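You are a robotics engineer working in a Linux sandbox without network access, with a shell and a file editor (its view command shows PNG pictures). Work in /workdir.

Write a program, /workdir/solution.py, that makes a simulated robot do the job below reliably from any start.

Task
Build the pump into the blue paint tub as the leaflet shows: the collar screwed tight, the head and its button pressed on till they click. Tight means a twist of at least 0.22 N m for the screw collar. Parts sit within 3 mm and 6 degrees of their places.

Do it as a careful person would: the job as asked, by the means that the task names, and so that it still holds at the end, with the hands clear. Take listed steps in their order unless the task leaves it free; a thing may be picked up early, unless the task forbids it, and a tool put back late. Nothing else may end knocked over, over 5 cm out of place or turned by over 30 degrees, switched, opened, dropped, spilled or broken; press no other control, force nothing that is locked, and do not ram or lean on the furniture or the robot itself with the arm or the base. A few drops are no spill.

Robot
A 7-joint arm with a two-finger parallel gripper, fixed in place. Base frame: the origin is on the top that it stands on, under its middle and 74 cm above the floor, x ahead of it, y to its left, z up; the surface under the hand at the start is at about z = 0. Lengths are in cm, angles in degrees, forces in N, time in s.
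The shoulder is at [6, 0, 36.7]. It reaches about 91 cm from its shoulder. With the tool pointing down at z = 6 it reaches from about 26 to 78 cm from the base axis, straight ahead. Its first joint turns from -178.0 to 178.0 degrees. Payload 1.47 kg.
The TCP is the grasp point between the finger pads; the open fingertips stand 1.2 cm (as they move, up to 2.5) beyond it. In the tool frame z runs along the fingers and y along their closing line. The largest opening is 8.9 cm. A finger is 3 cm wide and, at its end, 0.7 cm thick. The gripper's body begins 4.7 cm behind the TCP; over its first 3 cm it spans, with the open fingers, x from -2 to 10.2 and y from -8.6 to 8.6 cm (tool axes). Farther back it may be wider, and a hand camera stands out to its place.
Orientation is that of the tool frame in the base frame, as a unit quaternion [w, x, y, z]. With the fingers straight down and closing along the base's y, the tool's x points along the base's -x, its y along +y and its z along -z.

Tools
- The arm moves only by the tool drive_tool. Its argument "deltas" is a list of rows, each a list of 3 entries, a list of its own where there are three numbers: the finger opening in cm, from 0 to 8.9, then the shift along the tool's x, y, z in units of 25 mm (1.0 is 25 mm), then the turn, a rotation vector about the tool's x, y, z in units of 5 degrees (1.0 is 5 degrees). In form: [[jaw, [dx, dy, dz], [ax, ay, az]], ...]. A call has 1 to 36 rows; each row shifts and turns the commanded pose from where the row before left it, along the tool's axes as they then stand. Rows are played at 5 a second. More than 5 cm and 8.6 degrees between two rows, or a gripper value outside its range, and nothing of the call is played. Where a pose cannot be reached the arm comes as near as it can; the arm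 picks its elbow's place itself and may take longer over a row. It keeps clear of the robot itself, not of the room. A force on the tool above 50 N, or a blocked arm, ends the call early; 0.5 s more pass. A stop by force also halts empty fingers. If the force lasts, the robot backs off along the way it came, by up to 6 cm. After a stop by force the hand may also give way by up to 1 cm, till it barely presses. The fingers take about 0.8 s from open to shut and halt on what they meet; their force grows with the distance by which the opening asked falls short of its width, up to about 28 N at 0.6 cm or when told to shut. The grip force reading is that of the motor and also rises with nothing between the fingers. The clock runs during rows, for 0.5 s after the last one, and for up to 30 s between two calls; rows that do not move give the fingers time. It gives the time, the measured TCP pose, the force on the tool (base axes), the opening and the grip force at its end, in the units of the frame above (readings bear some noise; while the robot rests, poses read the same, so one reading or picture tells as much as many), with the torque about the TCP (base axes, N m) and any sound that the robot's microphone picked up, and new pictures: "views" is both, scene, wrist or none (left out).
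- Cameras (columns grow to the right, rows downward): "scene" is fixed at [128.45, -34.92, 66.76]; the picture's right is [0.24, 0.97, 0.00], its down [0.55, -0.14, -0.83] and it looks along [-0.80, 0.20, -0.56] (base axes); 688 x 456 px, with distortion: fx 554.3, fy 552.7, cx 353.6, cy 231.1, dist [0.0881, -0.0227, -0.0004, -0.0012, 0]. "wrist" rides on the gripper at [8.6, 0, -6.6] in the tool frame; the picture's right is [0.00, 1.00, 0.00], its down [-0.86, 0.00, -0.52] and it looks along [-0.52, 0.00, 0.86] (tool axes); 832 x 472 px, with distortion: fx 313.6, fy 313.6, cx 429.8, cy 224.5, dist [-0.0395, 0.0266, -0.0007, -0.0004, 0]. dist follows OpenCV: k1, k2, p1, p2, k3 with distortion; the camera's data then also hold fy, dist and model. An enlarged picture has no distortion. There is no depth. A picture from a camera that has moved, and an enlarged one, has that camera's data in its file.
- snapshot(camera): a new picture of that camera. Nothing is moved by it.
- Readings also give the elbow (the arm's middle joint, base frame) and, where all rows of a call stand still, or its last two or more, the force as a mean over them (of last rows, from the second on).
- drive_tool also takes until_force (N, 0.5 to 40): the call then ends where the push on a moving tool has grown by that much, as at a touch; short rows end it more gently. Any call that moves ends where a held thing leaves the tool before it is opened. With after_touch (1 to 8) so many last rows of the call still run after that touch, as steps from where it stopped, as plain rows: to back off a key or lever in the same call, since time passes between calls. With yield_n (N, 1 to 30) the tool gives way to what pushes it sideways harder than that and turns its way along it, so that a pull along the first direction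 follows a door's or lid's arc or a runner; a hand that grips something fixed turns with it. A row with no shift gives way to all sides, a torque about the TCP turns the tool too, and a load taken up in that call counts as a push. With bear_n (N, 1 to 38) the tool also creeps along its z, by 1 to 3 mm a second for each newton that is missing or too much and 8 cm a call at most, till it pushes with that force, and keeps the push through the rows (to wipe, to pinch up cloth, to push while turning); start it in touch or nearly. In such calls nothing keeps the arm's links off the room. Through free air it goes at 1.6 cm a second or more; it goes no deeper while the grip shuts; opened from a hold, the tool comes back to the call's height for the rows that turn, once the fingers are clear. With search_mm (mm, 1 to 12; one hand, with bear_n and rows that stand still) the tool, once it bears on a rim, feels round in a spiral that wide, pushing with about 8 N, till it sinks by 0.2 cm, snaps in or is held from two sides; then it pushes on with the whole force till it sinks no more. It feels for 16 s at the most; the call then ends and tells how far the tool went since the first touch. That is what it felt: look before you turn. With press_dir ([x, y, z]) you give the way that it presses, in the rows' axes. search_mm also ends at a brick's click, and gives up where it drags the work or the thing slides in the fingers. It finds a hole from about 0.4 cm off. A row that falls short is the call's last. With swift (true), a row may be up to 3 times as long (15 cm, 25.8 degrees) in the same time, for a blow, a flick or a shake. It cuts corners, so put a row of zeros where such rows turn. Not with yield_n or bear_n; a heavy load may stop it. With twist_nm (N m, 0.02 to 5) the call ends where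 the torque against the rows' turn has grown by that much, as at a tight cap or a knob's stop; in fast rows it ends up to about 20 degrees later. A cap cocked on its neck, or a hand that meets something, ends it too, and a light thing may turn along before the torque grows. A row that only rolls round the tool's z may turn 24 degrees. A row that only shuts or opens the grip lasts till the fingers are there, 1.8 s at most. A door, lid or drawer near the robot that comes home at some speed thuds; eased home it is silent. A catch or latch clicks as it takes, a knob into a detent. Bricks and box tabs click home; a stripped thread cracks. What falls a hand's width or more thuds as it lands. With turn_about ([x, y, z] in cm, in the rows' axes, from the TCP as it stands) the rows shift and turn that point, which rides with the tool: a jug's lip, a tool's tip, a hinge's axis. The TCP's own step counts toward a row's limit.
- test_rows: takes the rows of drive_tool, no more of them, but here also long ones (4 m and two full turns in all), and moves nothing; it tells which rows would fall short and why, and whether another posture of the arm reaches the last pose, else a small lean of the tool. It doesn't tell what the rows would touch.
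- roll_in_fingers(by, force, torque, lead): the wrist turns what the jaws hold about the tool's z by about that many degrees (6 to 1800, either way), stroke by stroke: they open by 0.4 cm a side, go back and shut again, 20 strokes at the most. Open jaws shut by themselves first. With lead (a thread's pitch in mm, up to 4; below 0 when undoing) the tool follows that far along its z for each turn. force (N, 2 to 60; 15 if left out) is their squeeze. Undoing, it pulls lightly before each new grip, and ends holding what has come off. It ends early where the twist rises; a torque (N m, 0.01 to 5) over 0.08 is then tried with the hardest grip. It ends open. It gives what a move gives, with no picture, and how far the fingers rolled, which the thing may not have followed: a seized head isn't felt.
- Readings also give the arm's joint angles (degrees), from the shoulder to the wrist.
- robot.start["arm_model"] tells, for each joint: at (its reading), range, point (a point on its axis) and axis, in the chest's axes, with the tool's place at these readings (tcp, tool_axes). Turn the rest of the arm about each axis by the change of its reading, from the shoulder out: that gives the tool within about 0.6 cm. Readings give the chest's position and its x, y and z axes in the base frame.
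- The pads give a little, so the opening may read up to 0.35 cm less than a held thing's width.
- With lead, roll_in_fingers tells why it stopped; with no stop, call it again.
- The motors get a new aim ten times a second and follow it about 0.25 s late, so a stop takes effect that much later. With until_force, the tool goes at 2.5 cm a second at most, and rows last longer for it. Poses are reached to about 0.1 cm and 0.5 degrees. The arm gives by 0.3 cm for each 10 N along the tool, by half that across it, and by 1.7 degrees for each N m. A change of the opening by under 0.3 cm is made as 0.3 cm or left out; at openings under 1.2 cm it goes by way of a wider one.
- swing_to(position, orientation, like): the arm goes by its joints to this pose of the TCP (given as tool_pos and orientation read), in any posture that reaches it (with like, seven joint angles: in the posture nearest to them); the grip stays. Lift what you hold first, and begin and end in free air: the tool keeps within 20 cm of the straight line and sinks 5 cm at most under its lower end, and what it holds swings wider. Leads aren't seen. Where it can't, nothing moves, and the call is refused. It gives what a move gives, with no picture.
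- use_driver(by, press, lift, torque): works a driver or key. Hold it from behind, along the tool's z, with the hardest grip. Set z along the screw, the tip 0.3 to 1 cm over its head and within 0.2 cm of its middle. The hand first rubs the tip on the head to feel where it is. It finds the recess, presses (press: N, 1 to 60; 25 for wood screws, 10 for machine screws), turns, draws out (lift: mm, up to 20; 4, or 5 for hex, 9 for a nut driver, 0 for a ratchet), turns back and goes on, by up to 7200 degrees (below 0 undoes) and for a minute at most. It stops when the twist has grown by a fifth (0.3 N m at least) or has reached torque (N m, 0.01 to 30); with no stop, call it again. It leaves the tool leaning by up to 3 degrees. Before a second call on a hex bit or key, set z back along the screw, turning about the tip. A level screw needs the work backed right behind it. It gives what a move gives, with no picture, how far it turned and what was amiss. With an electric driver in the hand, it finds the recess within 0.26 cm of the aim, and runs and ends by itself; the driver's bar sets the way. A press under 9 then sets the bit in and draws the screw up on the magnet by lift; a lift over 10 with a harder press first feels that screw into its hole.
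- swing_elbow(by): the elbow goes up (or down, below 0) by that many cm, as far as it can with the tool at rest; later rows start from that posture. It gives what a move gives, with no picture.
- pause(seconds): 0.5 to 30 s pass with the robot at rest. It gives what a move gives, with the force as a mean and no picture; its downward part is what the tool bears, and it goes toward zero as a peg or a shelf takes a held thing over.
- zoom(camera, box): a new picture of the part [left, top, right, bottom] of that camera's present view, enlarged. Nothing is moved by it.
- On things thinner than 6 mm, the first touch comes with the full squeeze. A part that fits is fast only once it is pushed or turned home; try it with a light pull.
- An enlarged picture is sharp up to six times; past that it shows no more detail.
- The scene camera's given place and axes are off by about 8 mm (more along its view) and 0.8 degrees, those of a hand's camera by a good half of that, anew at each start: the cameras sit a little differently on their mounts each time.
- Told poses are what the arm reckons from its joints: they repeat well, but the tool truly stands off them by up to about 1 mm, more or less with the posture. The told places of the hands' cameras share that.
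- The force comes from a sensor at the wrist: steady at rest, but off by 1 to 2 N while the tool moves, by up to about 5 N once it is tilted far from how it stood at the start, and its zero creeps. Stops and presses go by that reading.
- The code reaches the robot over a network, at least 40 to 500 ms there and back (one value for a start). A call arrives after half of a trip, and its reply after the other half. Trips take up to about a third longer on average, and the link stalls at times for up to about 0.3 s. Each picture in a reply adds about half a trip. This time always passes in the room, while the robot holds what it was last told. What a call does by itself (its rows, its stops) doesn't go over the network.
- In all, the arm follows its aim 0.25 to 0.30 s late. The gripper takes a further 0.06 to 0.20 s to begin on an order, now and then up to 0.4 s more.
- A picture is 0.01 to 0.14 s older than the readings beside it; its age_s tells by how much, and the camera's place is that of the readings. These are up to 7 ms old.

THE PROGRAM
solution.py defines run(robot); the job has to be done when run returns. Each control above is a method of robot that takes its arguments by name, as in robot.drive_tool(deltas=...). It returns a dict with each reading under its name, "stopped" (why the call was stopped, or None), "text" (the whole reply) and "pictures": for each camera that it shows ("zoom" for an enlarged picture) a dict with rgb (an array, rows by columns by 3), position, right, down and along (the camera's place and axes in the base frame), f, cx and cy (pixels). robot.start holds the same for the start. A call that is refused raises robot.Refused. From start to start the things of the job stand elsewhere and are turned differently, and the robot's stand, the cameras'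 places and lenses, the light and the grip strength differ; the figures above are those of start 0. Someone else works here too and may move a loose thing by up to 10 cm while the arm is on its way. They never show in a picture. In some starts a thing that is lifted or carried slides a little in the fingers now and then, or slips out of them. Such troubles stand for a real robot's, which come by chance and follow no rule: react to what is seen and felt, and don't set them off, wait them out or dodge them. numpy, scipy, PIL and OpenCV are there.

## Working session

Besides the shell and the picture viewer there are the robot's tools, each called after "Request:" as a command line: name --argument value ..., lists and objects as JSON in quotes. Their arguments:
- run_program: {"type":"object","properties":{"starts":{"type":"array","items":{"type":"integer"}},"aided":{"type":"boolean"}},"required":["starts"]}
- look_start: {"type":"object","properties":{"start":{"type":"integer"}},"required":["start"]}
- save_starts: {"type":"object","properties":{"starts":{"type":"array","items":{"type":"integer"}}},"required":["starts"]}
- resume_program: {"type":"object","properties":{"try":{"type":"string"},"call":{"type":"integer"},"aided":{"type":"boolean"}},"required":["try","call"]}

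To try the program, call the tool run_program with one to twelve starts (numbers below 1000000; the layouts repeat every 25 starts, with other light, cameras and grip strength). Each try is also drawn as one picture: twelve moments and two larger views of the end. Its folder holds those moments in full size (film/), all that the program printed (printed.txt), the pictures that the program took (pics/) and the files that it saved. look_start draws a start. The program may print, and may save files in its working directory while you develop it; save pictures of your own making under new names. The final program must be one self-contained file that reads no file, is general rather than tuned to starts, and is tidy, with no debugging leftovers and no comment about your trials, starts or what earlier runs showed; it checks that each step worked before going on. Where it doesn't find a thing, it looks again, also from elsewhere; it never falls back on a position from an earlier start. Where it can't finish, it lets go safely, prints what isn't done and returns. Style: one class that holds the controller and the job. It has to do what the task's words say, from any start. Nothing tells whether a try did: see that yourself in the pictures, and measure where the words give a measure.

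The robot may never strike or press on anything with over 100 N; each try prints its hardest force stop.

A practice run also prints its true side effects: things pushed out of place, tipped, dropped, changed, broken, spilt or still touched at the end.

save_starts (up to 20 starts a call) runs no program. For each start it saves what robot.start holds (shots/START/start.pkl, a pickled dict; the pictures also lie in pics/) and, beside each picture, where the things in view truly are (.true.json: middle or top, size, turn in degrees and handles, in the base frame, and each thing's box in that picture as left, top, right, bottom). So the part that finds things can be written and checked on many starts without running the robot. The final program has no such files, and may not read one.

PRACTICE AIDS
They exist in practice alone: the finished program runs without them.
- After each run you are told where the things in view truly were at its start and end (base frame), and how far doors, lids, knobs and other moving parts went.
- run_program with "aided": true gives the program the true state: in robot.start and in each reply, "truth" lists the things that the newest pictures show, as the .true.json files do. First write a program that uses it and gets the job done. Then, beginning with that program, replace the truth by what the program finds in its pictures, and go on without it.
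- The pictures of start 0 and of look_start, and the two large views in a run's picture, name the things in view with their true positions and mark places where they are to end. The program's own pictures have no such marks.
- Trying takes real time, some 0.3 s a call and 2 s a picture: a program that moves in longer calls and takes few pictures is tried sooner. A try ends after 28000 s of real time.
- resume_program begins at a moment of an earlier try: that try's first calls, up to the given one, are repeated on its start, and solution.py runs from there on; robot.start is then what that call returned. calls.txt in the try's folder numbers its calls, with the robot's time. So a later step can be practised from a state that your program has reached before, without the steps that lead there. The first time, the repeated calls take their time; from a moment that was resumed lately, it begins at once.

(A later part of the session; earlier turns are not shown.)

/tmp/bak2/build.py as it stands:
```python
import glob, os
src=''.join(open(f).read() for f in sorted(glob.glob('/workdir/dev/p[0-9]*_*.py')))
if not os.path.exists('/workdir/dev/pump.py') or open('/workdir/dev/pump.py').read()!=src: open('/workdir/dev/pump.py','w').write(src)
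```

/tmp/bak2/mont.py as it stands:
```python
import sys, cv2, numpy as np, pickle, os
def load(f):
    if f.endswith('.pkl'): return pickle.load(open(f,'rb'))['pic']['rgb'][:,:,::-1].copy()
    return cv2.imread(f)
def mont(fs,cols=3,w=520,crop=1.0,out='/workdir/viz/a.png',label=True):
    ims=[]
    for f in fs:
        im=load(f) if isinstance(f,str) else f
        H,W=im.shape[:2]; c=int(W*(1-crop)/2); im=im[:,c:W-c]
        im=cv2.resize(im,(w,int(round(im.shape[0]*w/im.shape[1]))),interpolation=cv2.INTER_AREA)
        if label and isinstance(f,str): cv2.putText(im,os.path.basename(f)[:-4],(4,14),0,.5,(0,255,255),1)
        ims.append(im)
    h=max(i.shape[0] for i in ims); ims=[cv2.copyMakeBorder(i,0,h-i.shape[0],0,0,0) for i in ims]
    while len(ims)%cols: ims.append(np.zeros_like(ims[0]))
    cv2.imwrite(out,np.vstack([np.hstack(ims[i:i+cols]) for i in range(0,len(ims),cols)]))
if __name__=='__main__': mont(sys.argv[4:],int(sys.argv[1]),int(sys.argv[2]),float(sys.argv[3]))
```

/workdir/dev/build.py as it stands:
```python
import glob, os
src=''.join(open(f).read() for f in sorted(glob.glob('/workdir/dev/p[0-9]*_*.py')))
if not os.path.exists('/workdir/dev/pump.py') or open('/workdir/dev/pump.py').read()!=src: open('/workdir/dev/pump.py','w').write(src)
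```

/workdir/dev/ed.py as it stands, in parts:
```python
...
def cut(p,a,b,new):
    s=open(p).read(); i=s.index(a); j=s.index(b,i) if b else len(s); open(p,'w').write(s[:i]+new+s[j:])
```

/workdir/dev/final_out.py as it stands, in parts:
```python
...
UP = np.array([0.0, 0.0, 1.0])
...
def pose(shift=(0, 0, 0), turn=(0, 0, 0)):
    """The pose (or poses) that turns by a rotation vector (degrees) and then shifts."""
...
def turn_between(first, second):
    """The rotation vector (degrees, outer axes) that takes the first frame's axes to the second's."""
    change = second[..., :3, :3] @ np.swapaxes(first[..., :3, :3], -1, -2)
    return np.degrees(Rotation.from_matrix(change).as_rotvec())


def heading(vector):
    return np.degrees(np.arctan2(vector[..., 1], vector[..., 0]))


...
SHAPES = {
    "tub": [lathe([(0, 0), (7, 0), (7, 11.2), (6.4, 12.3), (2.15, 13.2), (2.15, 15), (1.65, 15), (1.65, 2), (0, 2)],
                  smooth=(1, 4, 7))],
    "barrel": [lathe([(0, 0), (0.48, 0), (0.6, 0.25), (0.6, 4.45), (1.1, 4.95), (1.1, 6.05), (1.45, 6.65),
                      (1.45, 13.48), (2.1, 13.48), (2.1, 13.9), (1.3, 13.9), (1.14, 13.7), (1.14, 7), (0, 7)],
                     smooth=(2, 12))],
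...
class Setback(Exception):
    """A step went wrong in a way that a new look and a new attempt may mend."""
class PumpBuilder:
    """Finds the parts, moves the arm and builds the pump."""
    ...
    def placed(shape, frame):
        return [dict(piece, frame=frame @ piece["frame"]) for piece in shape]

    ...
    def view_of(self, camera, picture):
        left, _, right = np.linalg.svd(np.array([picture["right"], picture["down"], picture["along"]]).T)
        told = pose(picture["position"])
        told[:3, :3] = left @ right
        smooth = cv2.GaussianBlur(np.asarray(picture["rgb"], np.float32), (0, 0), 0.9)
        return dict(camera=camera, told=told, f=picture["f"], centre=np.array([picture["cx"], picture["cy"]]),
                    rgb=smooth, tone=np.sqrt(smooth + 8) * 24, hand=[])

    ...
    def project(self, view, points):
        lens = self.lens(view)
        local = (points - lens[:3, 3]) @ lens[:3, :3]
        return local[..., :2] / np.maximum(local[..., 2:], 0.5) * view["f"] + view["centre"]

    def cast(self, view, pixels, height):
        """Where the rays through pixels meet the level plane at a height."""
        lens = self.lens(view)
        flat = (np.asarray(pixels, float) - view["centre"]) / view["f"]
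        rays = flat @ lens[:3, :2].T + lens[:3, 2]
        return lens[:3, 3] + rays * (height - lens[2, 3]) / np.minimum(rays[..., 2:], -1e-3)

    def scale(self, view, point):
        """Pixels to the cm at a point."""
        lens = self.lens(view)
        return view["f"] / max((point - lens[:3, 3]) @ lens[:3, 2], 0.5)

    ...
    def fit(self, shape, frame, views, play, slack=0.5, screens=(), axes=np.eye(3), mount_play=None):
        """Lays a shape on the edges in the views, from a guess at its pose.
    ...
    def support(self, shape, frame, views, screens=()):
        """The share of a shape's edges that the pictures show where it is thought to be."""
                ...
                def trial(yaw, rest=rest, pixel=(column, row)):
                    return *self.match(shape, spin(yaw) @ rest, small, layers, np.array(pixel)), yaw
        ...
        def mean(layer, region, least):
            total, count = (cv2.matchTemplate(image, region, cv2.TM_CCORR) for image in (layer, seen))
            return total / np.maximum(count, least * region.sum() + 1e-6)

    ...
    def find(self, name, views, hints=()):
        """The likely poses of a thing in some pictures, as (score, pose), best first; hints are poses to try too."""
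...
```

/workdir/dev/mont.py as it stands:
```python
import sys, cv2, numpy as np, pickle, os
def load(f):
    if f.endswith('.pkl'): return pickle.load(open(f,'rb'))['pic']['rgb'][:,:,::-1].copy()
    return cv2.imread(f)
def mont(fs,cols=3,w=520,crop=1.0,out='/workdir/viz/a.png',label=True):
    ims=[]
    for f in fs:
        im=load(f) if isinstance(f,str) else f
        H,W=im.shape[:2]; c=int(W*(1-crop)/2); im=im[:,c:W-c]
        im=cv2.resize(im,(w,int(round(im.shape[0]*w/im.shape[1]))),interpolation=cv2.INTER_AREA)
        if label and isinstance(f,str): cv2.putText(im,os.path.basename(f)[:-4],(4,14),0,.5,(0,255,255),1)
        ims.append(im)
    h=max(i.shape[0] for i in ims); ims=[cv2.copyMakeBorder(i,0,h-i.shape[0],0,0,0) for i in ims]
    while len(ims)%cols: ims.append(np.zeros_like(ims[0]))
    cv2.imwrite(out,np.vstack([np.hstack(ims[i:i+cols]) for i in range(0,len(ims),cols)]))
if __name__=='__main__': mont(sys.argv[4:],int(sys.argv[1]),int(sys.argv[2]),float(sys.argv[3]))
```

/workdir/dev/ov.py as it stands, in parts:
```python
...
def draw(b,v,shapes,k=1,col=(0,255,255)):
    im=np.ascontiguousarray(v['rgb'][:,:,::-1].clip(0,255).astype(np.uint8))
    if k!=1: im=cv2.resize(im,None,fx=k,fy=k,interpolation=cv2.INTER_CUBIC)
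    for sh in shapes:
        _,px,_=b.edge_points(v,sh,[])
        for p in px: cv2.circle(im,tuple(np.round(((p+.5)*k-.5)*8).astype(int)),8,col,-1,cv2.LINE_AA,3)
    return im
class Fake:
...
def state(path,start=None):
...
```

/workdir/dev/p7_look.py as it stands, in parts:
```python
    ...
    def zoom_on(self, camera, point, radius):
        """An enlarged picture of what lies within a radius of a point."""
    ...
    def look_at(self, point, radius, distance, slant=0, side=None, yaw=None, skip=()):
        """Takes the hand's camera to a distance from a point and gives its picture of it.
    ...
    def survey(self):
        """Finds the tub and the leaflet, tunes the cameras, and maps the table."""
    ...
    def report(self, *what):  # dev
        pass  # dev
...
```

```bash
cd /workdir && cat dev/ov.py; cat runs/049_start127/pics/005_zoom.json; ls -la runs/049_start127/pics | head -12; cat dev/rdrop.py; cat dev/final.py; cat dev/ed.py
```

```text
exec(open('/workdir/dev/build.py').read())
from pump import *
from sv import SV
from mont import mont
import time,pickle,glob,os
np.set_printoptions(precision=2,suppress=True,linewidth=160)
NAMES={'blue paint tub':'tub','pump barrel':'barrel','valve ball':'ball','pump spring':'spring','pump piston':'piston','guide bush':'bush','lock sleeve':'sleeve','screw collar':'collar','pump head':'head','blue button':'button','leaflet':'leaflet','well rack':'well rack','peg rack':'peg rack'}
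def tpose(t):
    n=NAMES[t['name']]; c=np.array(t['centre']); h=t['size'][2]
    if n=='head': return pose(c,(0,0,t['yaw']-90))@pose((-3.15,0,-1.6))
    if n=='ball': return pose(c-[0,0,.65])
    return pose(c,(0,0,t['yaw']))@pose(turn=(t['tilt'],0,0))@pose((0,0,-h/2))
def draw(b,v,shapes,k=1,col=(0,255,255)):
    im=np.ascontiguousarray(v['rgb'][:,:,::-1].clip(0,255).astype(np.uint8))
    if k!=1: im=cv2.resize(im,None,fx=k,fy=k,interpolation=cv2.INTER_CUBIC)
    for sh in shapes:
        _,px,_=b.edge_points(v,sh,[])
        for p in px: cv2.circle(im,tuple(np.round(((p+.5)*k-.5)*8).astype(int)),8,col,-1,cv2.LINE_AA,3)
    return im
class Fake:
    def __init__(s,k): s.start=pickle.load(open(f'/workdir/shots/{k}/start.pkl','rb'))
def offline(k):
    b=PumpBuilder(Fake(k)); b.mounts['wrist']=pickle.load(open('/workdir/dev/mounts.pkl','rb'))[k][0]; return b
def state(path,start=None):
    import re
    k=int(re.search(r'start(\d+)',path).group(1)) if start is None else start
    f=Fake(k if os.path.exists(f'/workdir/shots/{k}') else 0); sp=os.path.dirname(path)+'/start.pkl'
    if os.path.exists(sp): f.start=pickle.load(open(sp,'rb'))
    b=PumpBuilder(f); d=pickle.load(open(path,'rb')); b.things['column']=pose(); d['things'].setdefault('column',pose())
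    for key in('things','mounts','hold','held','built','tool','angles','opening','label','table'):
        if key in d: setattr(b,key,d[key])
    if 'angles' not in d: b.angles=b.postures(b.tool[None])[0][0]
    def revive(v):
        sm=cv2.GaussianBlur(np.asarray(v['raw'],np.float32),(0,0),.9); return dict(v,rgb=sm,tone=np.sqrt(sm+8)*24)
    return b,[revive(v) for v in d['views']],d['truth']
{"position": [45.33, 23.13, 44.03], "right": [-0.9847, 0.1742, 0.0031], "down": [0.1689, 0.9507, 0.2601], "along": [0.0423, 0.2567, -0.9656], "f": 900.9, "cx": 417.9, "cy": 482.2, "age_s": 0.111}total 23612
drwxr-xr-x 2 agent agent   4096 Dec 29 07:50 .
drwxr-xr-x 4 agent agent   4096 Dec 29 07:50 ..
-rw-r--r-- 1 agent agent    275 Jan  1  1970 000_scene.json
-rw-r--r-- 1 agent agent 527344 Jan  1  1970 000_scene.png
-rw-r--r-- 1 agent agent    272 Jan  1  1970 000_wrist.json
-rw-r--r-- 1 agent agent 584130 Jan  1  1970 000_wrist.png
-rw-r--r-- 1 agent agent    196 Jan  1  1970 001_zoom.json
-rw-r--r-- 1 agent agent 541707 Jan  1  1970 001_zoom.png
-rw-r--r-- 1 agent agent    195 Jan  1  1970 005_zoom.json
-rw-r--r-- 1 agent agent 540651 Jan  1  1970 005_zoom.png
-rw-r--r-- 1 agent agent    200 Jan  1  1970 009_zoom.json
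from log import *
import json
CFG=json.load(open('/workdir/dev/cfg.json'))
class Drop(Log):
    """Forces drops: jobs maps a part to a list of (mode, tilt, height)."""
    jobs=CFG['jobs']
    def pick(s,n,*a):
        todo=s.jobs.get(n); mode=todo[0][0] if todo else None
        if mode=='early':
            glide=s.glide
            def short(T,speed=10,**k):
                if s.held and speed==6: s.glide=glide; return glide(raised(s.tool,todo[0][2]),6)
                return glide(T,speed,**k)
            s.glide=short
        try: super().pick(n,*a)
        finally: s.__dict__.pop('glide',None)
        if not todo: return
        mode,tilt,up=todo.pop(0)
        if mode=='none': return
        if mode in('table','roll','side'):
            sp=s.free_spots()[0]; yaws=np.arange(0,360,15.)
            F=hand_frame(yaws,tilt,sp+8*UP) if mode=='table' else hand_frame(yaws,0,sp+12*UP)@pose(turn=(tilt,0,0))
            if mode=='side': F=hand_frame(yaws,80,sp+12*UP)@spin(tilt)
            A,C=s.rate(F,s.width,4,[n]); s.travel_to_best(raised(F,4),A,C)
            low=min(s.lowest(n,s.things[n])-up,s.hand_room(s.tool[None],s.width+2,[n])[0] if 0 else (moved(s.tool,s.hand_spheres(s.width+2)[:,:3])[:,2]-s.hand_spheres(s.width+2)[:,3]).min()-.5)
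            s.glide(raised(s.tool,-low))
        say(s.stamp(),'FORCED DROP',n,mode,tilt,s.things[n][:3,3].round(1),'low %.1f'%s.lowest(n,s.things[n]))
        z=[[0,0,0],[0,0,0]]
        s.robot.drive_tool(deltas=[[min(8.9,s.width+2),*z]]*3); s.glide(raised(s.tool,5)) if 0 else None
        up_=(s.tool[2,:3]*.8).tolist(); s.robot.drive_tool(deltas=[[min(8.9,s.width+2),up_,[0,0,0]]]*3); s.robot.drive_tool(deltas=[[0,*z]]*3)
        s.drive([STILL])
def run(robot):
    b=resumed(robot,glob.glob(CFG['pkl'])[0],Drop)
    try:
        for n in STEPS:
            if n in b.built or n not in CFG['steps']: continue
            b.tried,b.near_seat,b.clicked=[],False,False
            if not b.persist(b.build_in,n): pump.print('FAILED',n); b.give_up(); return
        if 'spout' in CFG['steps']: pump.print('spout',b.persist(b.aim_spout))
        pump.print('DONE')
    except Exception: pump.print(traceback.format_exc())
import glob, sys, re
src=''.join(open(f).read() for f in sorted(glob.glob('/workdir/dev/p[0-9]*_*.py')))
src=''.join(l for l in src.splitlines(True) if not l.rstrip().endswith('# dev'))
out=sys.argv[1] if len(sys.argv)>1 else '/workdir/dev/final_out.py'
open(out,'w').write(src)
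for i,l in enumerate(src.splitlines(),1):
    if len(l)>120: print(i,len(l),l.strip()[:100])
compile(src,out,'exec'); print('ok',len(src.splitlines()),'lines')
def sub(p,*pairs):
    s=open(p).read()
    for a,b in pairs:
        assert s.count(a)==1,(p,a,s.count(a)); s=s.replace(a,b)
    open(p,'w').write(s)
def cut(p,a,b,new):
    s=open(p).read(); i=s.index(a); j=s.index(b,i) if b else len(s); open(p,'w').write(s[:i]+new+s[j:])
```

```bash
cd /workdir && sed -n 1,140p runs/049_start126/calls.txt | cut -c1-120 | awk '{printf "%s; ", $0}'; ls runs/049_start126/pics | wc -l; ls shots | head -50
```

```text
1 0.1 s zoom; 2 7.0 s swing_to; 3 8.0 s pause; 4 8.1 s zoom; 5 9.8 s swing_to; 6 10.9 s pause; 7 10.9 s zoom; 8 14.2 s swing_to; 9 15.2 s pause; 10 15.3 s zoom; 11 17.2 s swing_to; 12 18.3 s pause; 13 18.3 s zoom; 14 20.9 s swing_to; 15 21.9 s pause; 16 22.0 s zoom; 17 22.6 s zoom; 18 24.6 s swing_to; 19 25.7 s pause; 20 25.7 s zoom; 21 28.4 s swing_to; 22 29.5 s pause; 23 29.6 s zoom; 24 31.8 s swing_to; 25 32.8 s pause; 26 32.9 s zoom; 27 35.1 s swing_to; 28 36.2 s pause; 29 36.2 s zoom; 30 63.6 s zoom; 31 65.8 s swing_to; 32 66.9 s pause; 33 67.0 s zoom; 34 71.5 s swing_to; 35 72.5 s pause; 36 72.6 s zoom; 37 85.5 s drive_tool; 38 87.2 s swing_to; 39 88.7 s swing_to; 40 89.9 s swing_to; 41 91.0 s pause; 42 94.0 s drive_tool; 43 95.2 s drive_tool; 44 98.2 s drive_tool; 45 101.2 s drive_tool; 46 103.5 s swing_to; 47 104.5 s pause; 48 104.6 s zoom; 49 108.5 s swing_to; 50 109.6 s pause; 51 109.7 s zoom; 52 122.2 s drive_tool; 53 124.0 s swing_to; 54 125.7 s swing_to; 55 126.7 s swing_to; 56 127.7 s pause; 57 130.7 s drive_tool; 58 131.9 s drive_tool; 59 134.9 s drive_tool; 60 137.9 s drive_tool; 61 140.4 s swing_to; 62 141.5 s pause; 63 141.5 s zoom; 64 145.2 s swing_to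; 65 146.2 s pause; 66 146.3 s zoom; 67 157.8 s drive_tool; 68 159.6 s swing_to; 69 161.2 s swing_to; 70 162.2 s swing_to; 71 163.3 s pause; 72 164.1 s drive_tool; 73 164.9 s drive_tool; 74 165.7 s drive_tool; 75 168.7 s drive_tool; 76 169.9 s drive_tool; 77 172.9 s drive_tool; 78 175.9 s drive_tool; 79 178.2 s swing_to; 80 179.2 s pause; 81 179.3 s zoom; 82 183.0 s swing_to; 83 184.1 s pause; 84 184.1 s zoom; 85 195.6 s drive_tool; 86 197.3 s swing_to; 87 199.0 s swing_to; 88 200.0 s swing_to; 89 201.1 s pause; 90 201.9 s drive_tool; 91 202.7 s drive_tool; 92 203.5 s drive_tool; 93 206.5 s drive_tool; 94 207.7 s drive_tool; 95 210.7 s drive_tool; 96 213.7 s drive_tool; 97 216.0 s swing_to; 98 217.0 s pause; 99 217.1 s zoom; 100 220.6 s swing_to; 101 221.7 s pause; 102 221.7 s zoom; 103 233.5 s drive_tool; 104 235.2 s swing_to; 105 236.9 s swing_to; 106 237.9 s swing_to; 107 239.0 s pause; 108 242.0 s drive_tool; 109 243.2 s drive_tool; 110 246.2 s drive_tool; 111 249.2 s drive_tool; 112 251.5 s swing_to; 113 252.5 s pause; 114 252.6 s zoom; 115 256.3 s swing_to; 116 257.3 s pause; 117 257.4 s zoom; 118 268.4 s drive_tool; 119 270.2 s swing_to; 120 272.0 s swing_to; 121 273.0 s swing_to; 122 274.0 s pause; 123 277.1 s drive_tool; 124 278.2 s drive_tool; 125 281.2 s drive_tool; 126 284.2 s drive_tool; 127 285.4 s drive_tool; 128 285.5 s zoom; 129 287.9 s swing_to; 130 288.9 s pause; 131 289.0 s zoom; 132 292.7 s swing_to; 133 293.7 s pause; 134 293.8 s zoom; 135 305.7 s drive_tool; 136 307.4 s swing_to; 137 309.1 s swing_to; 138 310.1 s swing_to; 139 311.1 s pause; 140 312.0 s drive_tool; 208
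0
1
10
11
12
13
14
15
16
17
18
19
2
20
21
22
23
24
3
4
5
6
7
8
9
```

```bash
cd /workdir && mkdir -p dev/bak7 && cp dev/p[0-9]*_*.py dev/bak7/ && cat > dev/t70.py <<'E'
import sys; sys.path.insert(0,'/workdir/dev')
from ov import *
import json
def load(b,path,cam):
    j=json.load(open(path[:-4]+'.json')); j['rgb']=cv2.imread(path)[:,:,::-1]
    return b.view_of(cam,j)
if __name__=='__main__':
    b=PumpBuilder(Fake(2)); P=sorted(glob.glob('/workdir/runs/049_start127/pics/*_zoom.png'))
    sc=load(b,P[0],'scene'); V=[load(b,p,'wrist') for p in P[1:6]]
    t=b.find('tub',[sc]); print([(round(s,2),f[:3,3]) for s,f in t[:3]])
    tub=t[0][1]; shape=SHAPES['tub']; ims=[]
    ims+= [draw(b,v,[b.placed(shape,tub)]) for v in V]
    tub=b.fit(shape,tub,V,[3,3,0,0,0,0],4); print(tub[:3,3],[round(b.support(shape,tub,[v]),2) for v in V])
    for _ in range(2):
        tub=b.fit(shape,tub,V,[2,2,.15,0,0,0],2,mount_play=[.5]*6); m=b.mounts['wrist']
        print(tub[:3,3],[round(b.support(shape,tub,[v]),2) for v in V],m[:3,3],turn_between(pose(),m))
    ims=[draw(b,v,[b.placed(shape,tub)]) for v in [sc]+V]
    for k,im in enumerate(ims): cv2.imwrite(f'/workdir/viz/t{k}.png',im)
E
OMP_NUM_THREADS=1 python dev/t70.py && python dev/mont.py 2 800 0 viz/t[0-5].png
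```

```text
[(1.11, array([45.28, 23.14, -0.  ]))]
[44.65 23.43 -0.  ] [0.11, 0.11, 0.17, 0.13, 0.17]
[44.43 23.9  -0.64] [0.28, 0.17, 0.24, 0.2, 0.29] [-0.22 -0.8   0.23] [-0.36 -0.41  0.16]
[44.34 23.91 -0.43] [0.33, 0.31, 0.37, 0.26, 0.33] [-0.41 -0.89 -0.44] [-0.76 -0.21  0.36]Traceback (most recent call last):
  File "/workdir/dev/mont.py", line 16, in <module>
    if __name__=='__main__': mont(sys.argv[4:],int(sys.argv[1]),int(sys.argv[2]),float(sys.argv[3]))
                             ~~~~^^^^^^^^^^^^^^^^^^^^^^^^^^^^^^^^^^^^^^^^^^^^^^^^^^^^^^^^^^^^^^^^^^^
  File "/workdir/dev/mont.py", line 10, in mont
    im=cv2.resize(im,(w,int(round(im.shape[0]*w/im.shape[1]))),interpolation=cv2.INTER_AREA)
                                  ~~~~~~~~~~~~~^~~~~~~~~~~~
ZeroDivisionError: division by zero
```

```bash
cd /workdir && python dev/mont.py 2 800 1 viz/t[0-5].png; grep -h 'survey.*mounts' runs/*/log.txt | sed 's/.*mounts//' | awk '{print}' | tr -d '[]' | awk '{print $1,$2,$3,$4,$5,$6}' | sort -u | python -c "
import sys,numpy as np
A=np.array([[float(x) for x in l.split()] for l in sys.stdin if len(l.split())==6]); np.set_printoptions(precision=2,suppress=True); print(len(A),A.mean(0),A.std(0),abs(A).max(0))"; grep -h tuned runs/*/log.txt | sed 's/.*tuned//' | tr -d '[]' | awk '{m=9; for(i=1;i<=NF;i++) if($i<m) m=$i; print m}' | sort -n | head -20 | xargs
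```

```text
100 [ 0.02  0.03 -0.04 -0.05 -0.01  0.04] [0.31 0.26 0.51 0.25 0.32 0.49] [0.73 0.65 1.39 0.64 0.95 1.96]
0.49 0.5 0.57 0.58 0.62 0.64 0.66 0.66 0.67 0.68 0.69 0.7 0.71 0.71 0.71 0.71 0.71 0.71 0.72 0.72
```

View /workdir/viz/a.png

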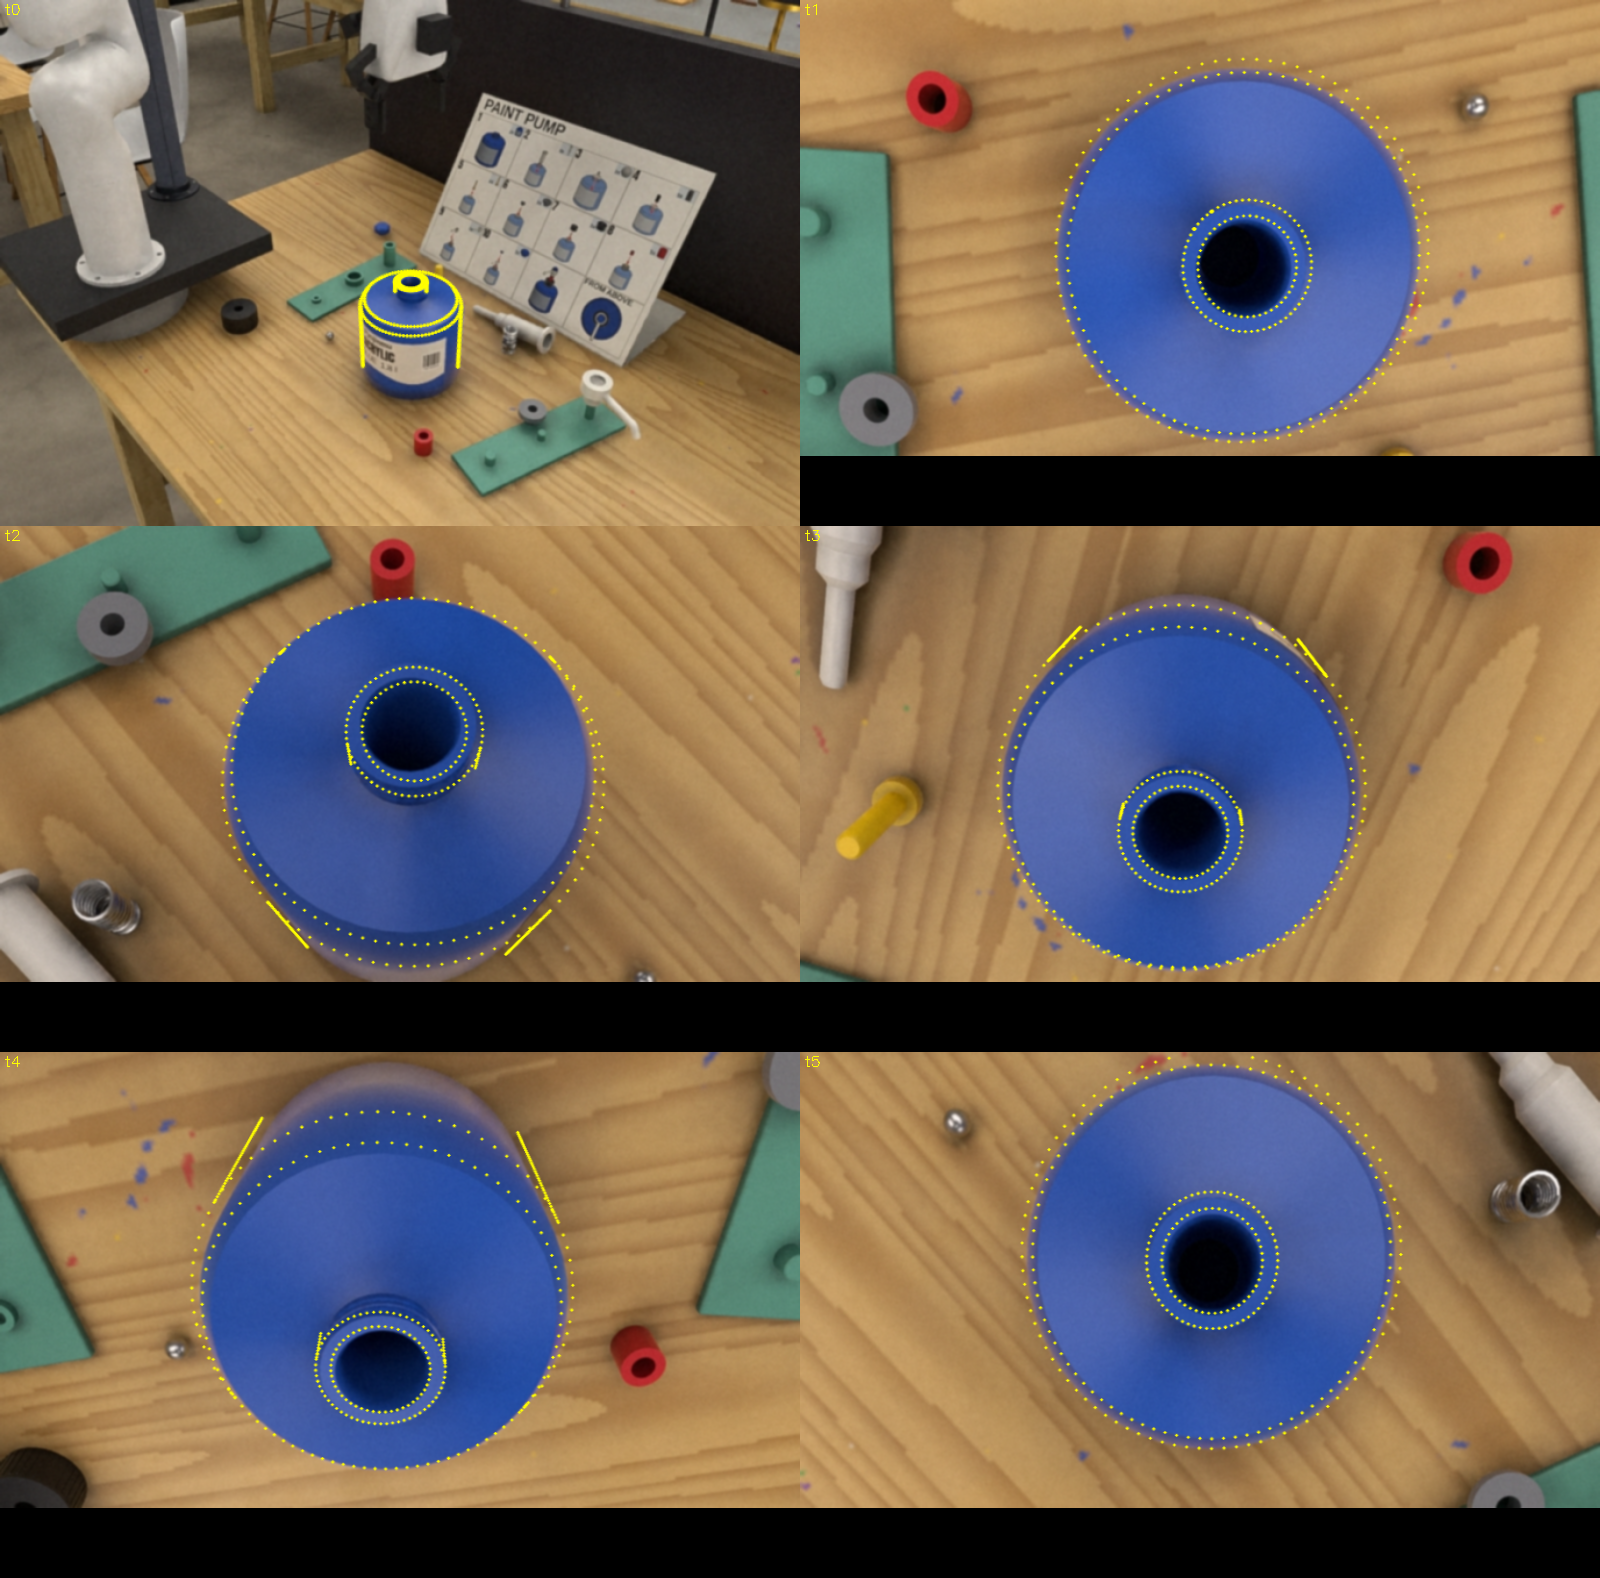

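```bash
cd /workdir && cat > dev/t71.py <<'E'
from t70 import *
def tune(b,tub,V,dz,n=3):
    shape=SHAPES['tub']; b.mounts['wrist']=pose(dz*UP)
    tub=b.fit(shape,tub,V,[3,3,0,0,0,0],4)
    for _ in range(n):
        tub=b.fit(shape,tub,V,[2,2,.15,0,0,0],2,mount_play=[.5]*6); m=b.mounts['wrist']
        print('  ',dz,tub[:3,3],np.array([b.support(shape,tub,[v]) for v in V]),m[:3,3],turn_between(pose(),m))
    return tub
if __name__=='__main__':
    b=PumpBuilder(Fake(2)); P=sorted(glob.glob('/workdir/runs/049_start127/pics/*_zoom.png'))
    sc=load(b,P[0],'scene'); V=[load(b,p,'wrist') for p in P[1:6]]
    tub=b.find('tub',[sc])[0][1]
    for dz in (0,-.7,-1.4,-2.1,-2.8,.7,1.4):
        t=time.time(); tune(b,tub,V,dz); print(time.time()-t)
E
cd dev && OMP_NUM_THREADS=1 python t71.py; grep -n "def tune_cameras" -A24 p7_look.py
```

```text
   0 [44.43 23.9  -0.64] [0.28 0.17 0.24 0.2  0.29] [-0.22 -0.8   0.23] [-0.36 -0.41  0.16]
   0 [44.34 23.91 -0.43] [0.33 0.31 0.37 0.26 0.33] [-0.41 -0.89 -0.44] [-0.76 -0.21  0.36]
   0 [44.41 23.93  0.02] [0.97 0.73 0.78 0.84 0.94] [-0.4  -0.26 -1.69] [-0.06 -0.24  0.68]
0.6971635818481445
   -0.7 [44.41 23.93  0.02] [0.97 0.72 0.79 0.85 0.94] [-0.4  -0.26 -1.69] [-0.06 -0.23  0.64]
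   -0.7 [44.41 23.93  0.02] [0.98 0.73 0.79 0.85 0.94] [-0.4  -0.26 -1.69] [-0.05 -0.24  0.71]
   -0.7 [44.41 23.93  0.02] [0.97 0.73 0.78 0.85 0.94] [-0.4  -0.26 -1.69] [-0.05 -0.25  0.72]
0.6828615665435791
   -1.4 [44.41 23.93  0.02] [0.97 0.73 0.79 0.84 0.94] [-0.4  -0.26 -1.69] [-0.05 -0.23  0.64]
   -1.4 [44.41 23.93  0.02] [0.97 0.74 0.79 0.85 0.94] [-0.4  -0.26 -1.69] [-0.05 -0.25  0.71]
   -1.4 [44.41 23.93  0.02] [0.98 0.73 0.79 0.85 0.94] [-0.4  -0.26 -1.69] [-0.05 -0.25  0.72]
0.6892554759979248
   -2.1 [44.41 23.93  0.02] [0.97 0.74 0.79 0.85 0.94] [-0.4  -0.26 -1.69] [-0.06 -0.23  0.65]
   -2.1 [44.41 23.93  0.02] [0.97 0.73 0.79 0.85 0.94] [-0.4  -0.26 -1.69] [-0.05 -0.25  0.71]
   -2.1 [44.41 23.93  0.02] [0.98 0.73 0.8  0.85 0.94] [-0.4  -0.26 -1.69] [-0.05 -0.25  0.71]
0.7365782260894775
   -2.8 [44.41 23.93  0.02] [0.97 0.73 0.79 0.84 0.94] [-0.4  -0.26 -1.69] [-0.06 -0.23  0.64]
   -2.8 [44.41 23.93  0.02] [0.97 0.73 0.79 0.85 0.94] [-0.4  -0.26 -1.69] [-0.05 -0.25  0.71]
   -2.8 [44.41 23.93  0.02] [0.98 0.73 0.79 0.85 0.94] [-0.4  -0.26 -1.69] [-0.05 -0.25  0.72]
0.6957187652587891
   0.7 [44.07 23.87 -0.17] [0.15 0.18 0.34 0.14 0.22] [-0.74  0.75  0.73] [2.4  0.31 0.14]
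   0.7 [44.43 23.85 -0.68] [0.17 0.12 0.36 0.22 0.21] [-0.78  0.43  0.84] [2.1  0.52 0.06]
   0.7 [44.46 23.84 -1.01] [0.23 0.16 0.38 0.16 0.32] [-0.87  0.25  0.95] [ 2.01  0.7  -0.1 ]
0.7119784355163574
   1.4 [44.42 23.61 -0.36] [0.17 0.09 0.19 0.12 0.19] [ 1.06 -1.24  1.2 ] [-1.02 -2.03 -0.42]
   1.4 [44.43 23.89 -0.36] [0.2  0.17 0.19 0.15 0.22] [-0.24 -1.26  0.75] [-0.95 -0.98 -0.43]
   1.4 [44.54 23.97 -0.03] [0.15 0.23 0.2  0.2  0.22] [-0.23 -0.4   0.13] [-0.11 -0.47 -0.21]
0.7359073162078857
89:    def tune_cameras(self):
90-        """Corrects the cameras' mounts, and the tub's place, by pictures of the tub from all round."""
91-        shape, tub = SHAPES["tub"], self.things["tub"]
92-        middle = tub[:3, 3] + 8 * UP
93-        views = [self.look_at(middle, 9, distance, slant, yaw=heading(middle) + turn, skip=["tub"])
94-                 for turn, slant, distance in ((-120, 0, 36), (-60, 25, 30), (0, 10, 40), (60, 25, 30), (120, 0, 36))]
95-        tub = self.fit(shape, tub, views, [3, 3, 0, 0, 0, 0], 4)
96-        for _ in range(2):
97-            tub = self.fit(shape, tub, views, [2, 2, 0.15, 0, 0, 0], 2, mount_play=[0.5] * 6)
98-        self.report("tuned", [self.support(shape, tub, [view]) for view in views])  # dev
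99-        if min(self.support(shape, tub, [view]) for view in views) < 0.3:
100-            self.mounts["wrist"] = pose()
101-            raise Setback("the tub did not look the same from all sides")
102-        self.things["tub"] = tub
103-        scene = self.zoom_on("scene", middle, 12)
104-        for slack in (3, 0.5):
105-            self.fit(shape, tub, [scene], [0] * 6, slack, mount_play=[0.8, 0.8, 1.2, 0.6, 0.6, 0.6])
106-
107-    def survey(self):
108-        """Finds the tub and the leaflet, tunes the cameras, and maps the table."""
109-        self.find_tub()
110-        self.tune_cameras()
111-        views = self.sweep(self.things["tub"][:3, 3], 54)
112-        leaflet = self.find_leaflet(views, self.things["leaflet"], [(5, 1, 4, 2), (1, 0.25, 1.5, 0.5)])[1]
113-        self.things.update(leaflet=leaflet, wall=leaflet)
```

```bash
cd /workdir/dev && cat > e1.py <<'E'
from ed import *
cut('p7_look.py','    def tune_cameras(self):','    def survey(self):','''    def tune_camera(self, views, play, mount_play, depths):
        """Corrects a camera's mount and the tub's place by views of the tub; gives the least support among them.

        It begins at several depths for how far the camera is off along its view, since the tub's rings look alike.
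        """
        shape, camera, trials = SHAPES["tub"], views[0]["camera"], []
        for depth in depths:
            self.mounts[camera] = pose(depth * UP)
            tub = self.fit(shape, self.things["tub"], views, np.multiply(play, [1.5, 1.5, 0, 0, 0, 0]), 4)
            for slack in (4, 2, 0.5):
                tub = self.fit(shape, tub, views, play, slack, mount_play=mount_play)
            supports = [self.support(shape, tub, [view]) for view in views]
            trials.append((np.mean(supports) - abs(depth) / 200, min(supports), tub, self.mounts[camera]))
        _, shown, self.things["tub"], self.mounts[camera] = max(trials, key=lambda trial: trial[0])
        self.report("tuned", [shown] + [trial[0] for trial in trials])  # dev
        return shown

    def tune_cameras(self):
        """Corrects the cameras' mounts, and the tub's place, by pictures of the tub from all round."""
        middle = self.things["tub"][:3, 3] + 8 * UP
        views = [self.look_at(middle, 9, distance, slant, yaw=heading(middle) + turn, skip=["tub"])
                 for turn, slant, distance in ((-120, 0, 36), (-60, 25, 30), (0, 10, 40), (60, 25, 30), (120, 0, 36))]
        if self.tune_camera(views, [2, 2, 0.15, 0, 0, 0], [0.5] * 6, (0, -1, 1, -2, 2)) < 0.35:
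            self.mounts["wrist"] = pose()
            raise Setback("the tub did not look the same from all sides")
        scene = self.zoom_on("scene", self.things["tub"][:3, 3] + 8 * UP, 13)
        self.tune_camera([scene], [0] * 6, [0.8, 0.8, 1.2, 0.6, 0.6, 0.6], (0, -2.5, 2.5))

''')
E
python e1.py && cat > t72.py <<'E'
from t70 import *
import re
rng=np.random.default_rng(int(sys.argv[1]))
def old(b,V,sc):
    shape,tub=SHAPES['tub'],b.things['tub']
    tub=b.fit(shape,tub,V,[3,3,0,0,0,0],4)
    for _ in range(2): tub=b.fit(shape,tub,V,[2,2,.15,0,0,0],2,mount_play=[.5]*6)
    for slack in (3,.5): b.fit(shape,tub,[sc],[0]*6,slack,mount_play=[.8,.8,1.2,.6,.6,.6])
    b.things['tub']=tub
    return min(b.support(shape,tub,[v]) for v in V),b.support(shape,tub,[sc])
def new(b,V,sc):
    return b.tune_camera(V,[2,2,.15,0,0,0],[.5]*6,(0,-1,1,-2,2)),b.tune_camera([sc],[0]*6,[.8,.8,1.2,.6,.6,.6],(0,-2.5,2.5))
PumpBuilder.report=lambda *a:0
for d in sorted(glob.glob('/workdir/runs/04[6-9]_*'))[int(sys.argv[1])::2]:
    P=sorted(glob.glob(d+'/pics/*_zoom.png'))[:14]; b=PumpBuilder(Fake(2))
    A=[load(b,p,'scene' if json.load(open(p[:-4]+'.json'))['position'][2]>55 and np.hypot(*json.load(open(p[:-4]+'.json'))['position'][:2])>90 else 'wrist') for p in P]
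    cams=''.join(v['camera'][0] for v in A); k=cams.find('wwwwws')
    if k<0: print(d,cams); continue
    V,sc=A[k:k+5],A[k+5]; g=b.find('tub',[A[0]])
    if not g: g=b.find('tub',V)
    g=g[0][1]; b.things['tub']=g; o=old(b,V,sc); mo=dict(b.mounts); to=b.things['tub']
    b.mounts={c:pose() for c in mo}; b.things['tub']=g; n=new(b,V,sc); mn=dict(b.mounts); tn=b.things['tub']
    line='%s old %.2f %.2f new %.2f %.2f dz %.2f %.2f sz %.1f %.1f dt %.2f |'%(d[-8:],*o,*n,mo['wrist'][2,3],mn['wrist'][2,3],mo['scene'][2,3],mn['scene'][2,3],np.linalg.norm((to-tn)[:3,3]))
    for _ in range(3):
        e={c:pose(rng.normal(size=3)*s*[1,1,1.7]*1.6,rng.normal(size=3)*s*1.6) for c,s in (('wrist',.3),('scene',.6))}
        P2=[dict(v,told=v['told']@mn[v['camera']]@np.linalg.inv(e[v['camera']])) for v in V+[sc]]
        g2=pose(np.r_[rng.normal(size=2)*1.2,0])@tn; out=[]
        for f in (old,new):
            b.mounts={c:pose() for c in mo}; b.things['tub']=g2; out+=f(b,P2[:5],P2[5])
        line+=' %.2f/%.2f>%.2f/%.2f(%.1f,%.1f)'%(*out,e['wrist'][2,3],e['scene'][2,3])
    print(line,flush=True)
E
(OMP_NUM_THREADS=1 timeout 560 python t72.py 0 > /tmp/o0 2>&1 &) ; sleep 3; OMP_NUM_THREADS=1 timeout 560 python t72.py 1 > /tmp/o1 2>&1; sleep 5; cat /tmp/o0 /tmp/o1
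```

```text
start120 old 0.74 0.85 new 0.74 0.85 dz -0.15 -0.15 sz -0.3 -0.3 dt 0.00 | 0.74/0.85>0.74/0.85(0.5,-1.1) 0.74/0.85>0.74/0.85(-0.4,-1.1) 0.74/0.85>0.74/0.85(-0.8,-1.1)
_start72 old 0.82 0.78 new 0.82 0.78 dz 0.26 0.26 sz -1.4 -1.4 dt 0.00 | 0.82/0.35>0.81/0.77(0.2,0.6) 0.81/0.18>0.82/0.78(-1.0,0.5) 0.82/0.35>0.82/0.78(0.8,0.1)
_start96 old 0.81 0.84 new 0.81 0.84 dz 0.82 0.82 sz 0.1 0.1 dt 0.00 | 0.81/0.83>0.81/0.83(0.5,-0.7) 0.81/0.84>0.81/0.83(0.4,-1.2) 0.81/0.82>0.81/0.83(0.6,1.3)
_start98 old 0.81 0.81 new 0.81 0.81 dz -0.72 -0.72 sz -0.6 -0.6 dt 0.00 | 0.81/0.81>0.80/0.81(-0.5,-0.0) 0.81/0.81>0.81/0.81(0.3,-1.3) 0.81/0.81>0.81/0.81(0.2,-0.9)
/workdir/runs/047_start102 wwwwwwwwwwwwww
start105 old 0.78 0.83 new 0.78 0.83 dz 0.09 0.09 sz -0.1 -0.0 dt 0.00 | 0.78/0.83>0.78/0.83(0.9,-2.4) 0.79/0.82>0.78/0.83(-0.4,-3.2) 0.78/0.83>0.78/0.83(-0.4,1.3)
/workdir/runs/047_start107 wwwwwwwwwwwwww
start109 old 0.80 0.80 new 0.80 0.81 dz 0.15 0.15 sz 0.2 0.2 dt 0.00 | 0.80/0.18>0.81/0.31(-0.6,-1.4) 0.80/0.18>0.80/0.80(0.8,2.0) 0.80/0.33>0.80/0.80(1.1,-0.6)
start111 old 0.80 0.82 new 0.80 0.83 dz 0.06 0.06 sz -1.4 -1.4 dt 0.00 | 0.80/0.30>0.80/0.82(0.7,-1.1) 0.80/0.82>0.80/0.82(-1.2,-1.6) 0.80/0.30>0.80/0.83(-0.2,-1.0)
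start113 old 0.81 0.83 new 0.81 0.83 dz -0.60 -0.60 sz -1.0 -1.0 dt 0.00 | 0.81/0.23>0.81/0.23(-0.2,0.9) 0.82/0.83>0.81/0.83(-0.2,-1.3) 0.81/0.84>0.81/0.83(0.8,0.5)
start115 old 0.78 0.80 new 0.78 0.80 dz 0.31 0.31 sz -1.5 -1.5 dt 0.00 | 0.78/0.80>0.79/0.80(1.0,-0.4) 0.78/0.23>0.78/0.80(-0.3,1.4) 0.78/0.26>0.78/0.80(0.1,1.2)
start117 old 0.81 0.81 new 0.81 0.80 dz 0.12 0.12 sz -0.8 -0.8 dt 0.00 | 0.81/0.80>0.81/0.80(-0.9,-1.6) 0.80/0.81>0.81/0.80(0.4,-0.6) 0.81/0.81>0.81/0.80(-0.3,-1.2)
start119 old 0.70 0.82 new 0.70 0.82 dz -0.45 -0.45 sz 0.7 0.7 dt 0.00 | 0.70/0.82>0.70/0.82(0.9,1.8) 0.70/0.81>0.70/0.81(-1.2,1.3) 0.70/0.81>0.70/0.81(0.2,-1.5)
start122 old 0.62 0.80 new 0.62 0.80 dz -0.08 -0.08 sz -1.1 -1.1 dt 0.00 | 0.62/0.81>0.63/0.80(0.9,-4.1) 0.13/0.33>0.63/0.80(-3.2,-1.2) 0.62/0.81>0.62/0.81(0.2,-2.2)
start124 old 0.63 0.78 new 0.65 0.78 dz 0.02 0.03 sz 0.8 0.8 dt 0.01 | 0.62/0.79>0.63/0.79(-0.0,-0.9) 0.62/0.78>0.62/0.78(0.3,3.0) 0.62/0.79>0.63/0.78(0.7,-0.5)
start126 old 0.77 0.81 new 0.77 0.81 dz 0.36 0.36 sz -0.3 -0.3 dt 0.00 | 0.78/0.81>0.78/0.81(0.7,-2.0) 0.77/0.81>0.78/0.81(0.1,1.7) 0.77/0.81>0.76/0.80(-0.2,-0.2)
/workdir/runs/046_start71 wwwwwwwwwwwwww
_start95 old 0.76 0.79 new 0.76 0.79 dz -0.11 -0.11 sz 0.1 0.2 dt 0.00 | 0.76/0.80>0.76/0.80(0.3,0.6) 0.76/0.16>0.76/0.79(0.0,2.1) 0.23/0.49>0.76/0.80(1.7,-0.8)
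_start97 old 0.76 0.82 new 0.76 0.83 dz -0.65 -0.65 sz 2.2 2.2 dt 0.00 | 0.76/0.82>0.76/0.83(-0.1,0.5) 0.76/0.83>0.76/0.83(-1.0,0.3) 0.76/0.83>0.76/0.83(-0.7,-0.2)
_start99 old 0.74 0.83 new 0.74 0.84 dz 0.91 0.91 sz -1.4 -1.4 dt 0.00 | 0.74/0.83>0.74/0.83(-0.5,-0.2) 0.74/0.22>0.74/0.84(-0.5,-1.4) 0.73/0.16>0.74/0.84(0.0,2.5)
start104 old 0.78 0.80 new 0.78 0.80 dz 0.33 0.33 sz -0.5 -0.5 dt 0.00 | 0.78/0.80>0.78/0.80(-0.7,-0.3) 0.78/0.80>0.78/0.80(-0.0,0.5) 0.78/0.81>0.79/0.80(-1.0,-1.0)
start106 old 0.72 0.82 new 0.73 0.83 dz -0.45 -0.45 sz -2.4 -2.4 dt 0.00 | 0.73/0.83>0.72/0.83(-0.1,-0.9) 0.72/0.82>0.73/0.82(0.7,-0.7) 0.73/0.82>0.73/0.82(0.4,-1.1)
start108 old 0.72 0.84 new 0.72 0.83 dz 0.07 0.07 sz 1.5 1.6 dt 0.00 | 0.72/0.84>0.72/0.84(-0.2,-0.5) 0.71/0.27>0.72/0.84(-1.0,-0.7) 0.72/0.84>0.73/0.84(0.1,-2.5)
start110 old 0.80 0.80 new 0.80 0.79 dz -0.13 -0.13 sz 1.8 1.8 dt 0.00 | 0.80/0.79>0.80/0.80(0.6,-1.4) 0.80/0.35>0.80/0.79(0.7,-1.1) 0.80/0.81>0.80/0.79(-0.2,-2.3)
start112 old 0.76 0.82 new 0.76 0.82 dz -0.09 -0.09 sz -0.3 -0.3 dt 0.00 | 0.77/0.83>0.76/0.83(-0.6,-0.8) 0.76/0.83>0.76/0.83(-0.2,-2.3) 0.77/0.83>0.77/0.82(-0.2,1.9)
start114 old 0.81 0.77 new 0.82 0.78 dz 0.09 0.09 sz -2.1 -2.1 dt 0.00 | 0.13/0.77>0.81/0.77(-1.9,0.3) 0.81/0.80>0.81/0.79(0.7,0.9) 0.82/0.25>0.82/0.79(0.6,-0.9)
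start116 old 0.70 0.79 new 0.71 0.79 dz 0.75 0.75 sz -0.4 -0.4 dt 0.00 | 0.70/0.79>0.70/0.79(0.1,-0.2) 0.71/0.80>0.70/0.80(-0.2,-2.2) 0.71/0.79>0.71/0.79(1.0,-1.9)
start118 old 0.56 0.83 new 0.56 0.83 dz 0.35 0.35 sz -1.4 -1.4 dt 0.00 | 0.55/0.19>0.55/0.83(-0.2,0.5) 0.55/0.36>0.55/0.83(0.5,1.8) 0.56/0.36>0.56/0.83(0.7,0.3)
start121 old 0.75 0.79 new 0.75 0.79 dz 0.01 0.01 sz -0.3 -0.3 dt 0.00 | 0.75/0.79>0.75/0.79(-0.3,0.7) 0.74/0.80>0.74/0.79(0.5,4.2) 0.75/0.81>0.75/0.79(0.9,0.4)
start123 old 0.75 0.80 new 0.76 0.81 dz -0.07 -0.07 sz -1.6 -1.6 dt 0.00 | 0.75/0.82>0.74/0.81(-0.7,2.7) 0.76/0.81>0.75/0.81(0.8,0.1) 0.75/0.81>0.75/0.81(0.2,0.0)
/workdir/runs/049_start125 wwwwwwwwwwwwww
start127 old 0.26 0.81 new 0.73 0.81 dz -0.44 -1.68 sz 0.9 0.6 dt 0.45 | 0.73/0.82>0.73/0.82(0.1,1.6) 0.74/0.51>0.73/0.82(0.9,0.3) 0.73/0.82>0.73/0.82(-1.5,1.6)
```

```bash
cd /workdir/dev && cat > t73.py <<'E'
from t70 import *
PumpBuilder.report=lambda *a:0
R=[];seen=set()
for p in sorted(glob.glob('/workdir/runs/*/v001_survey.pkl'),reverse=True):
    d=os.path.dirname(p); k=d.split('start')[1]
    if k in seen or not os.path.exists(d+'/start.pkl'): continue
    seen.add(k); b,V,T=state(p); sc=b.cameras['scene']; c=b.things['tub'][:3,3]+8*UP; m=b.mounts['scene']
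    px=b.project(sc,c); b.mounts['scene']=pose(); q=b.project(sc,c)
    R.append(np.r_[int(k),m[:3,3],turn_between(pose(),m),(px-q)/b.scale(sc,c),(b.cast(sc,px,8)-c)[:2]])
R=np.array(R); print(len(R)); print(R[:,1:].std(0)); print(abs(R[:,1:]).max(0)); print(np.sort(np.hypot(R[:,7],R[:,8]))[-12:],np.sort(np.hypot(R[:,9],R[:,10]))[-12:])
E
OMP_NUM_THREADS=1 python t73.py
```

```text
90
[0.35 0.45 0.95 0.42 0.39 0.43 0.97 0.88 1.07 1.19]
[0.82 1.3  2.43 1.36 0.98 1.38 2.41 2.92 3.21 4.19]
[1.94 1.95 2.07 2.13 2.17 2.26 2.3  2.3  2.31 2.32 2.92 2.94] [2.31 2.33 2.35 2.4  2.4  2.75 2.97 3.15 3.27 3.51 3.57 4.23]
```

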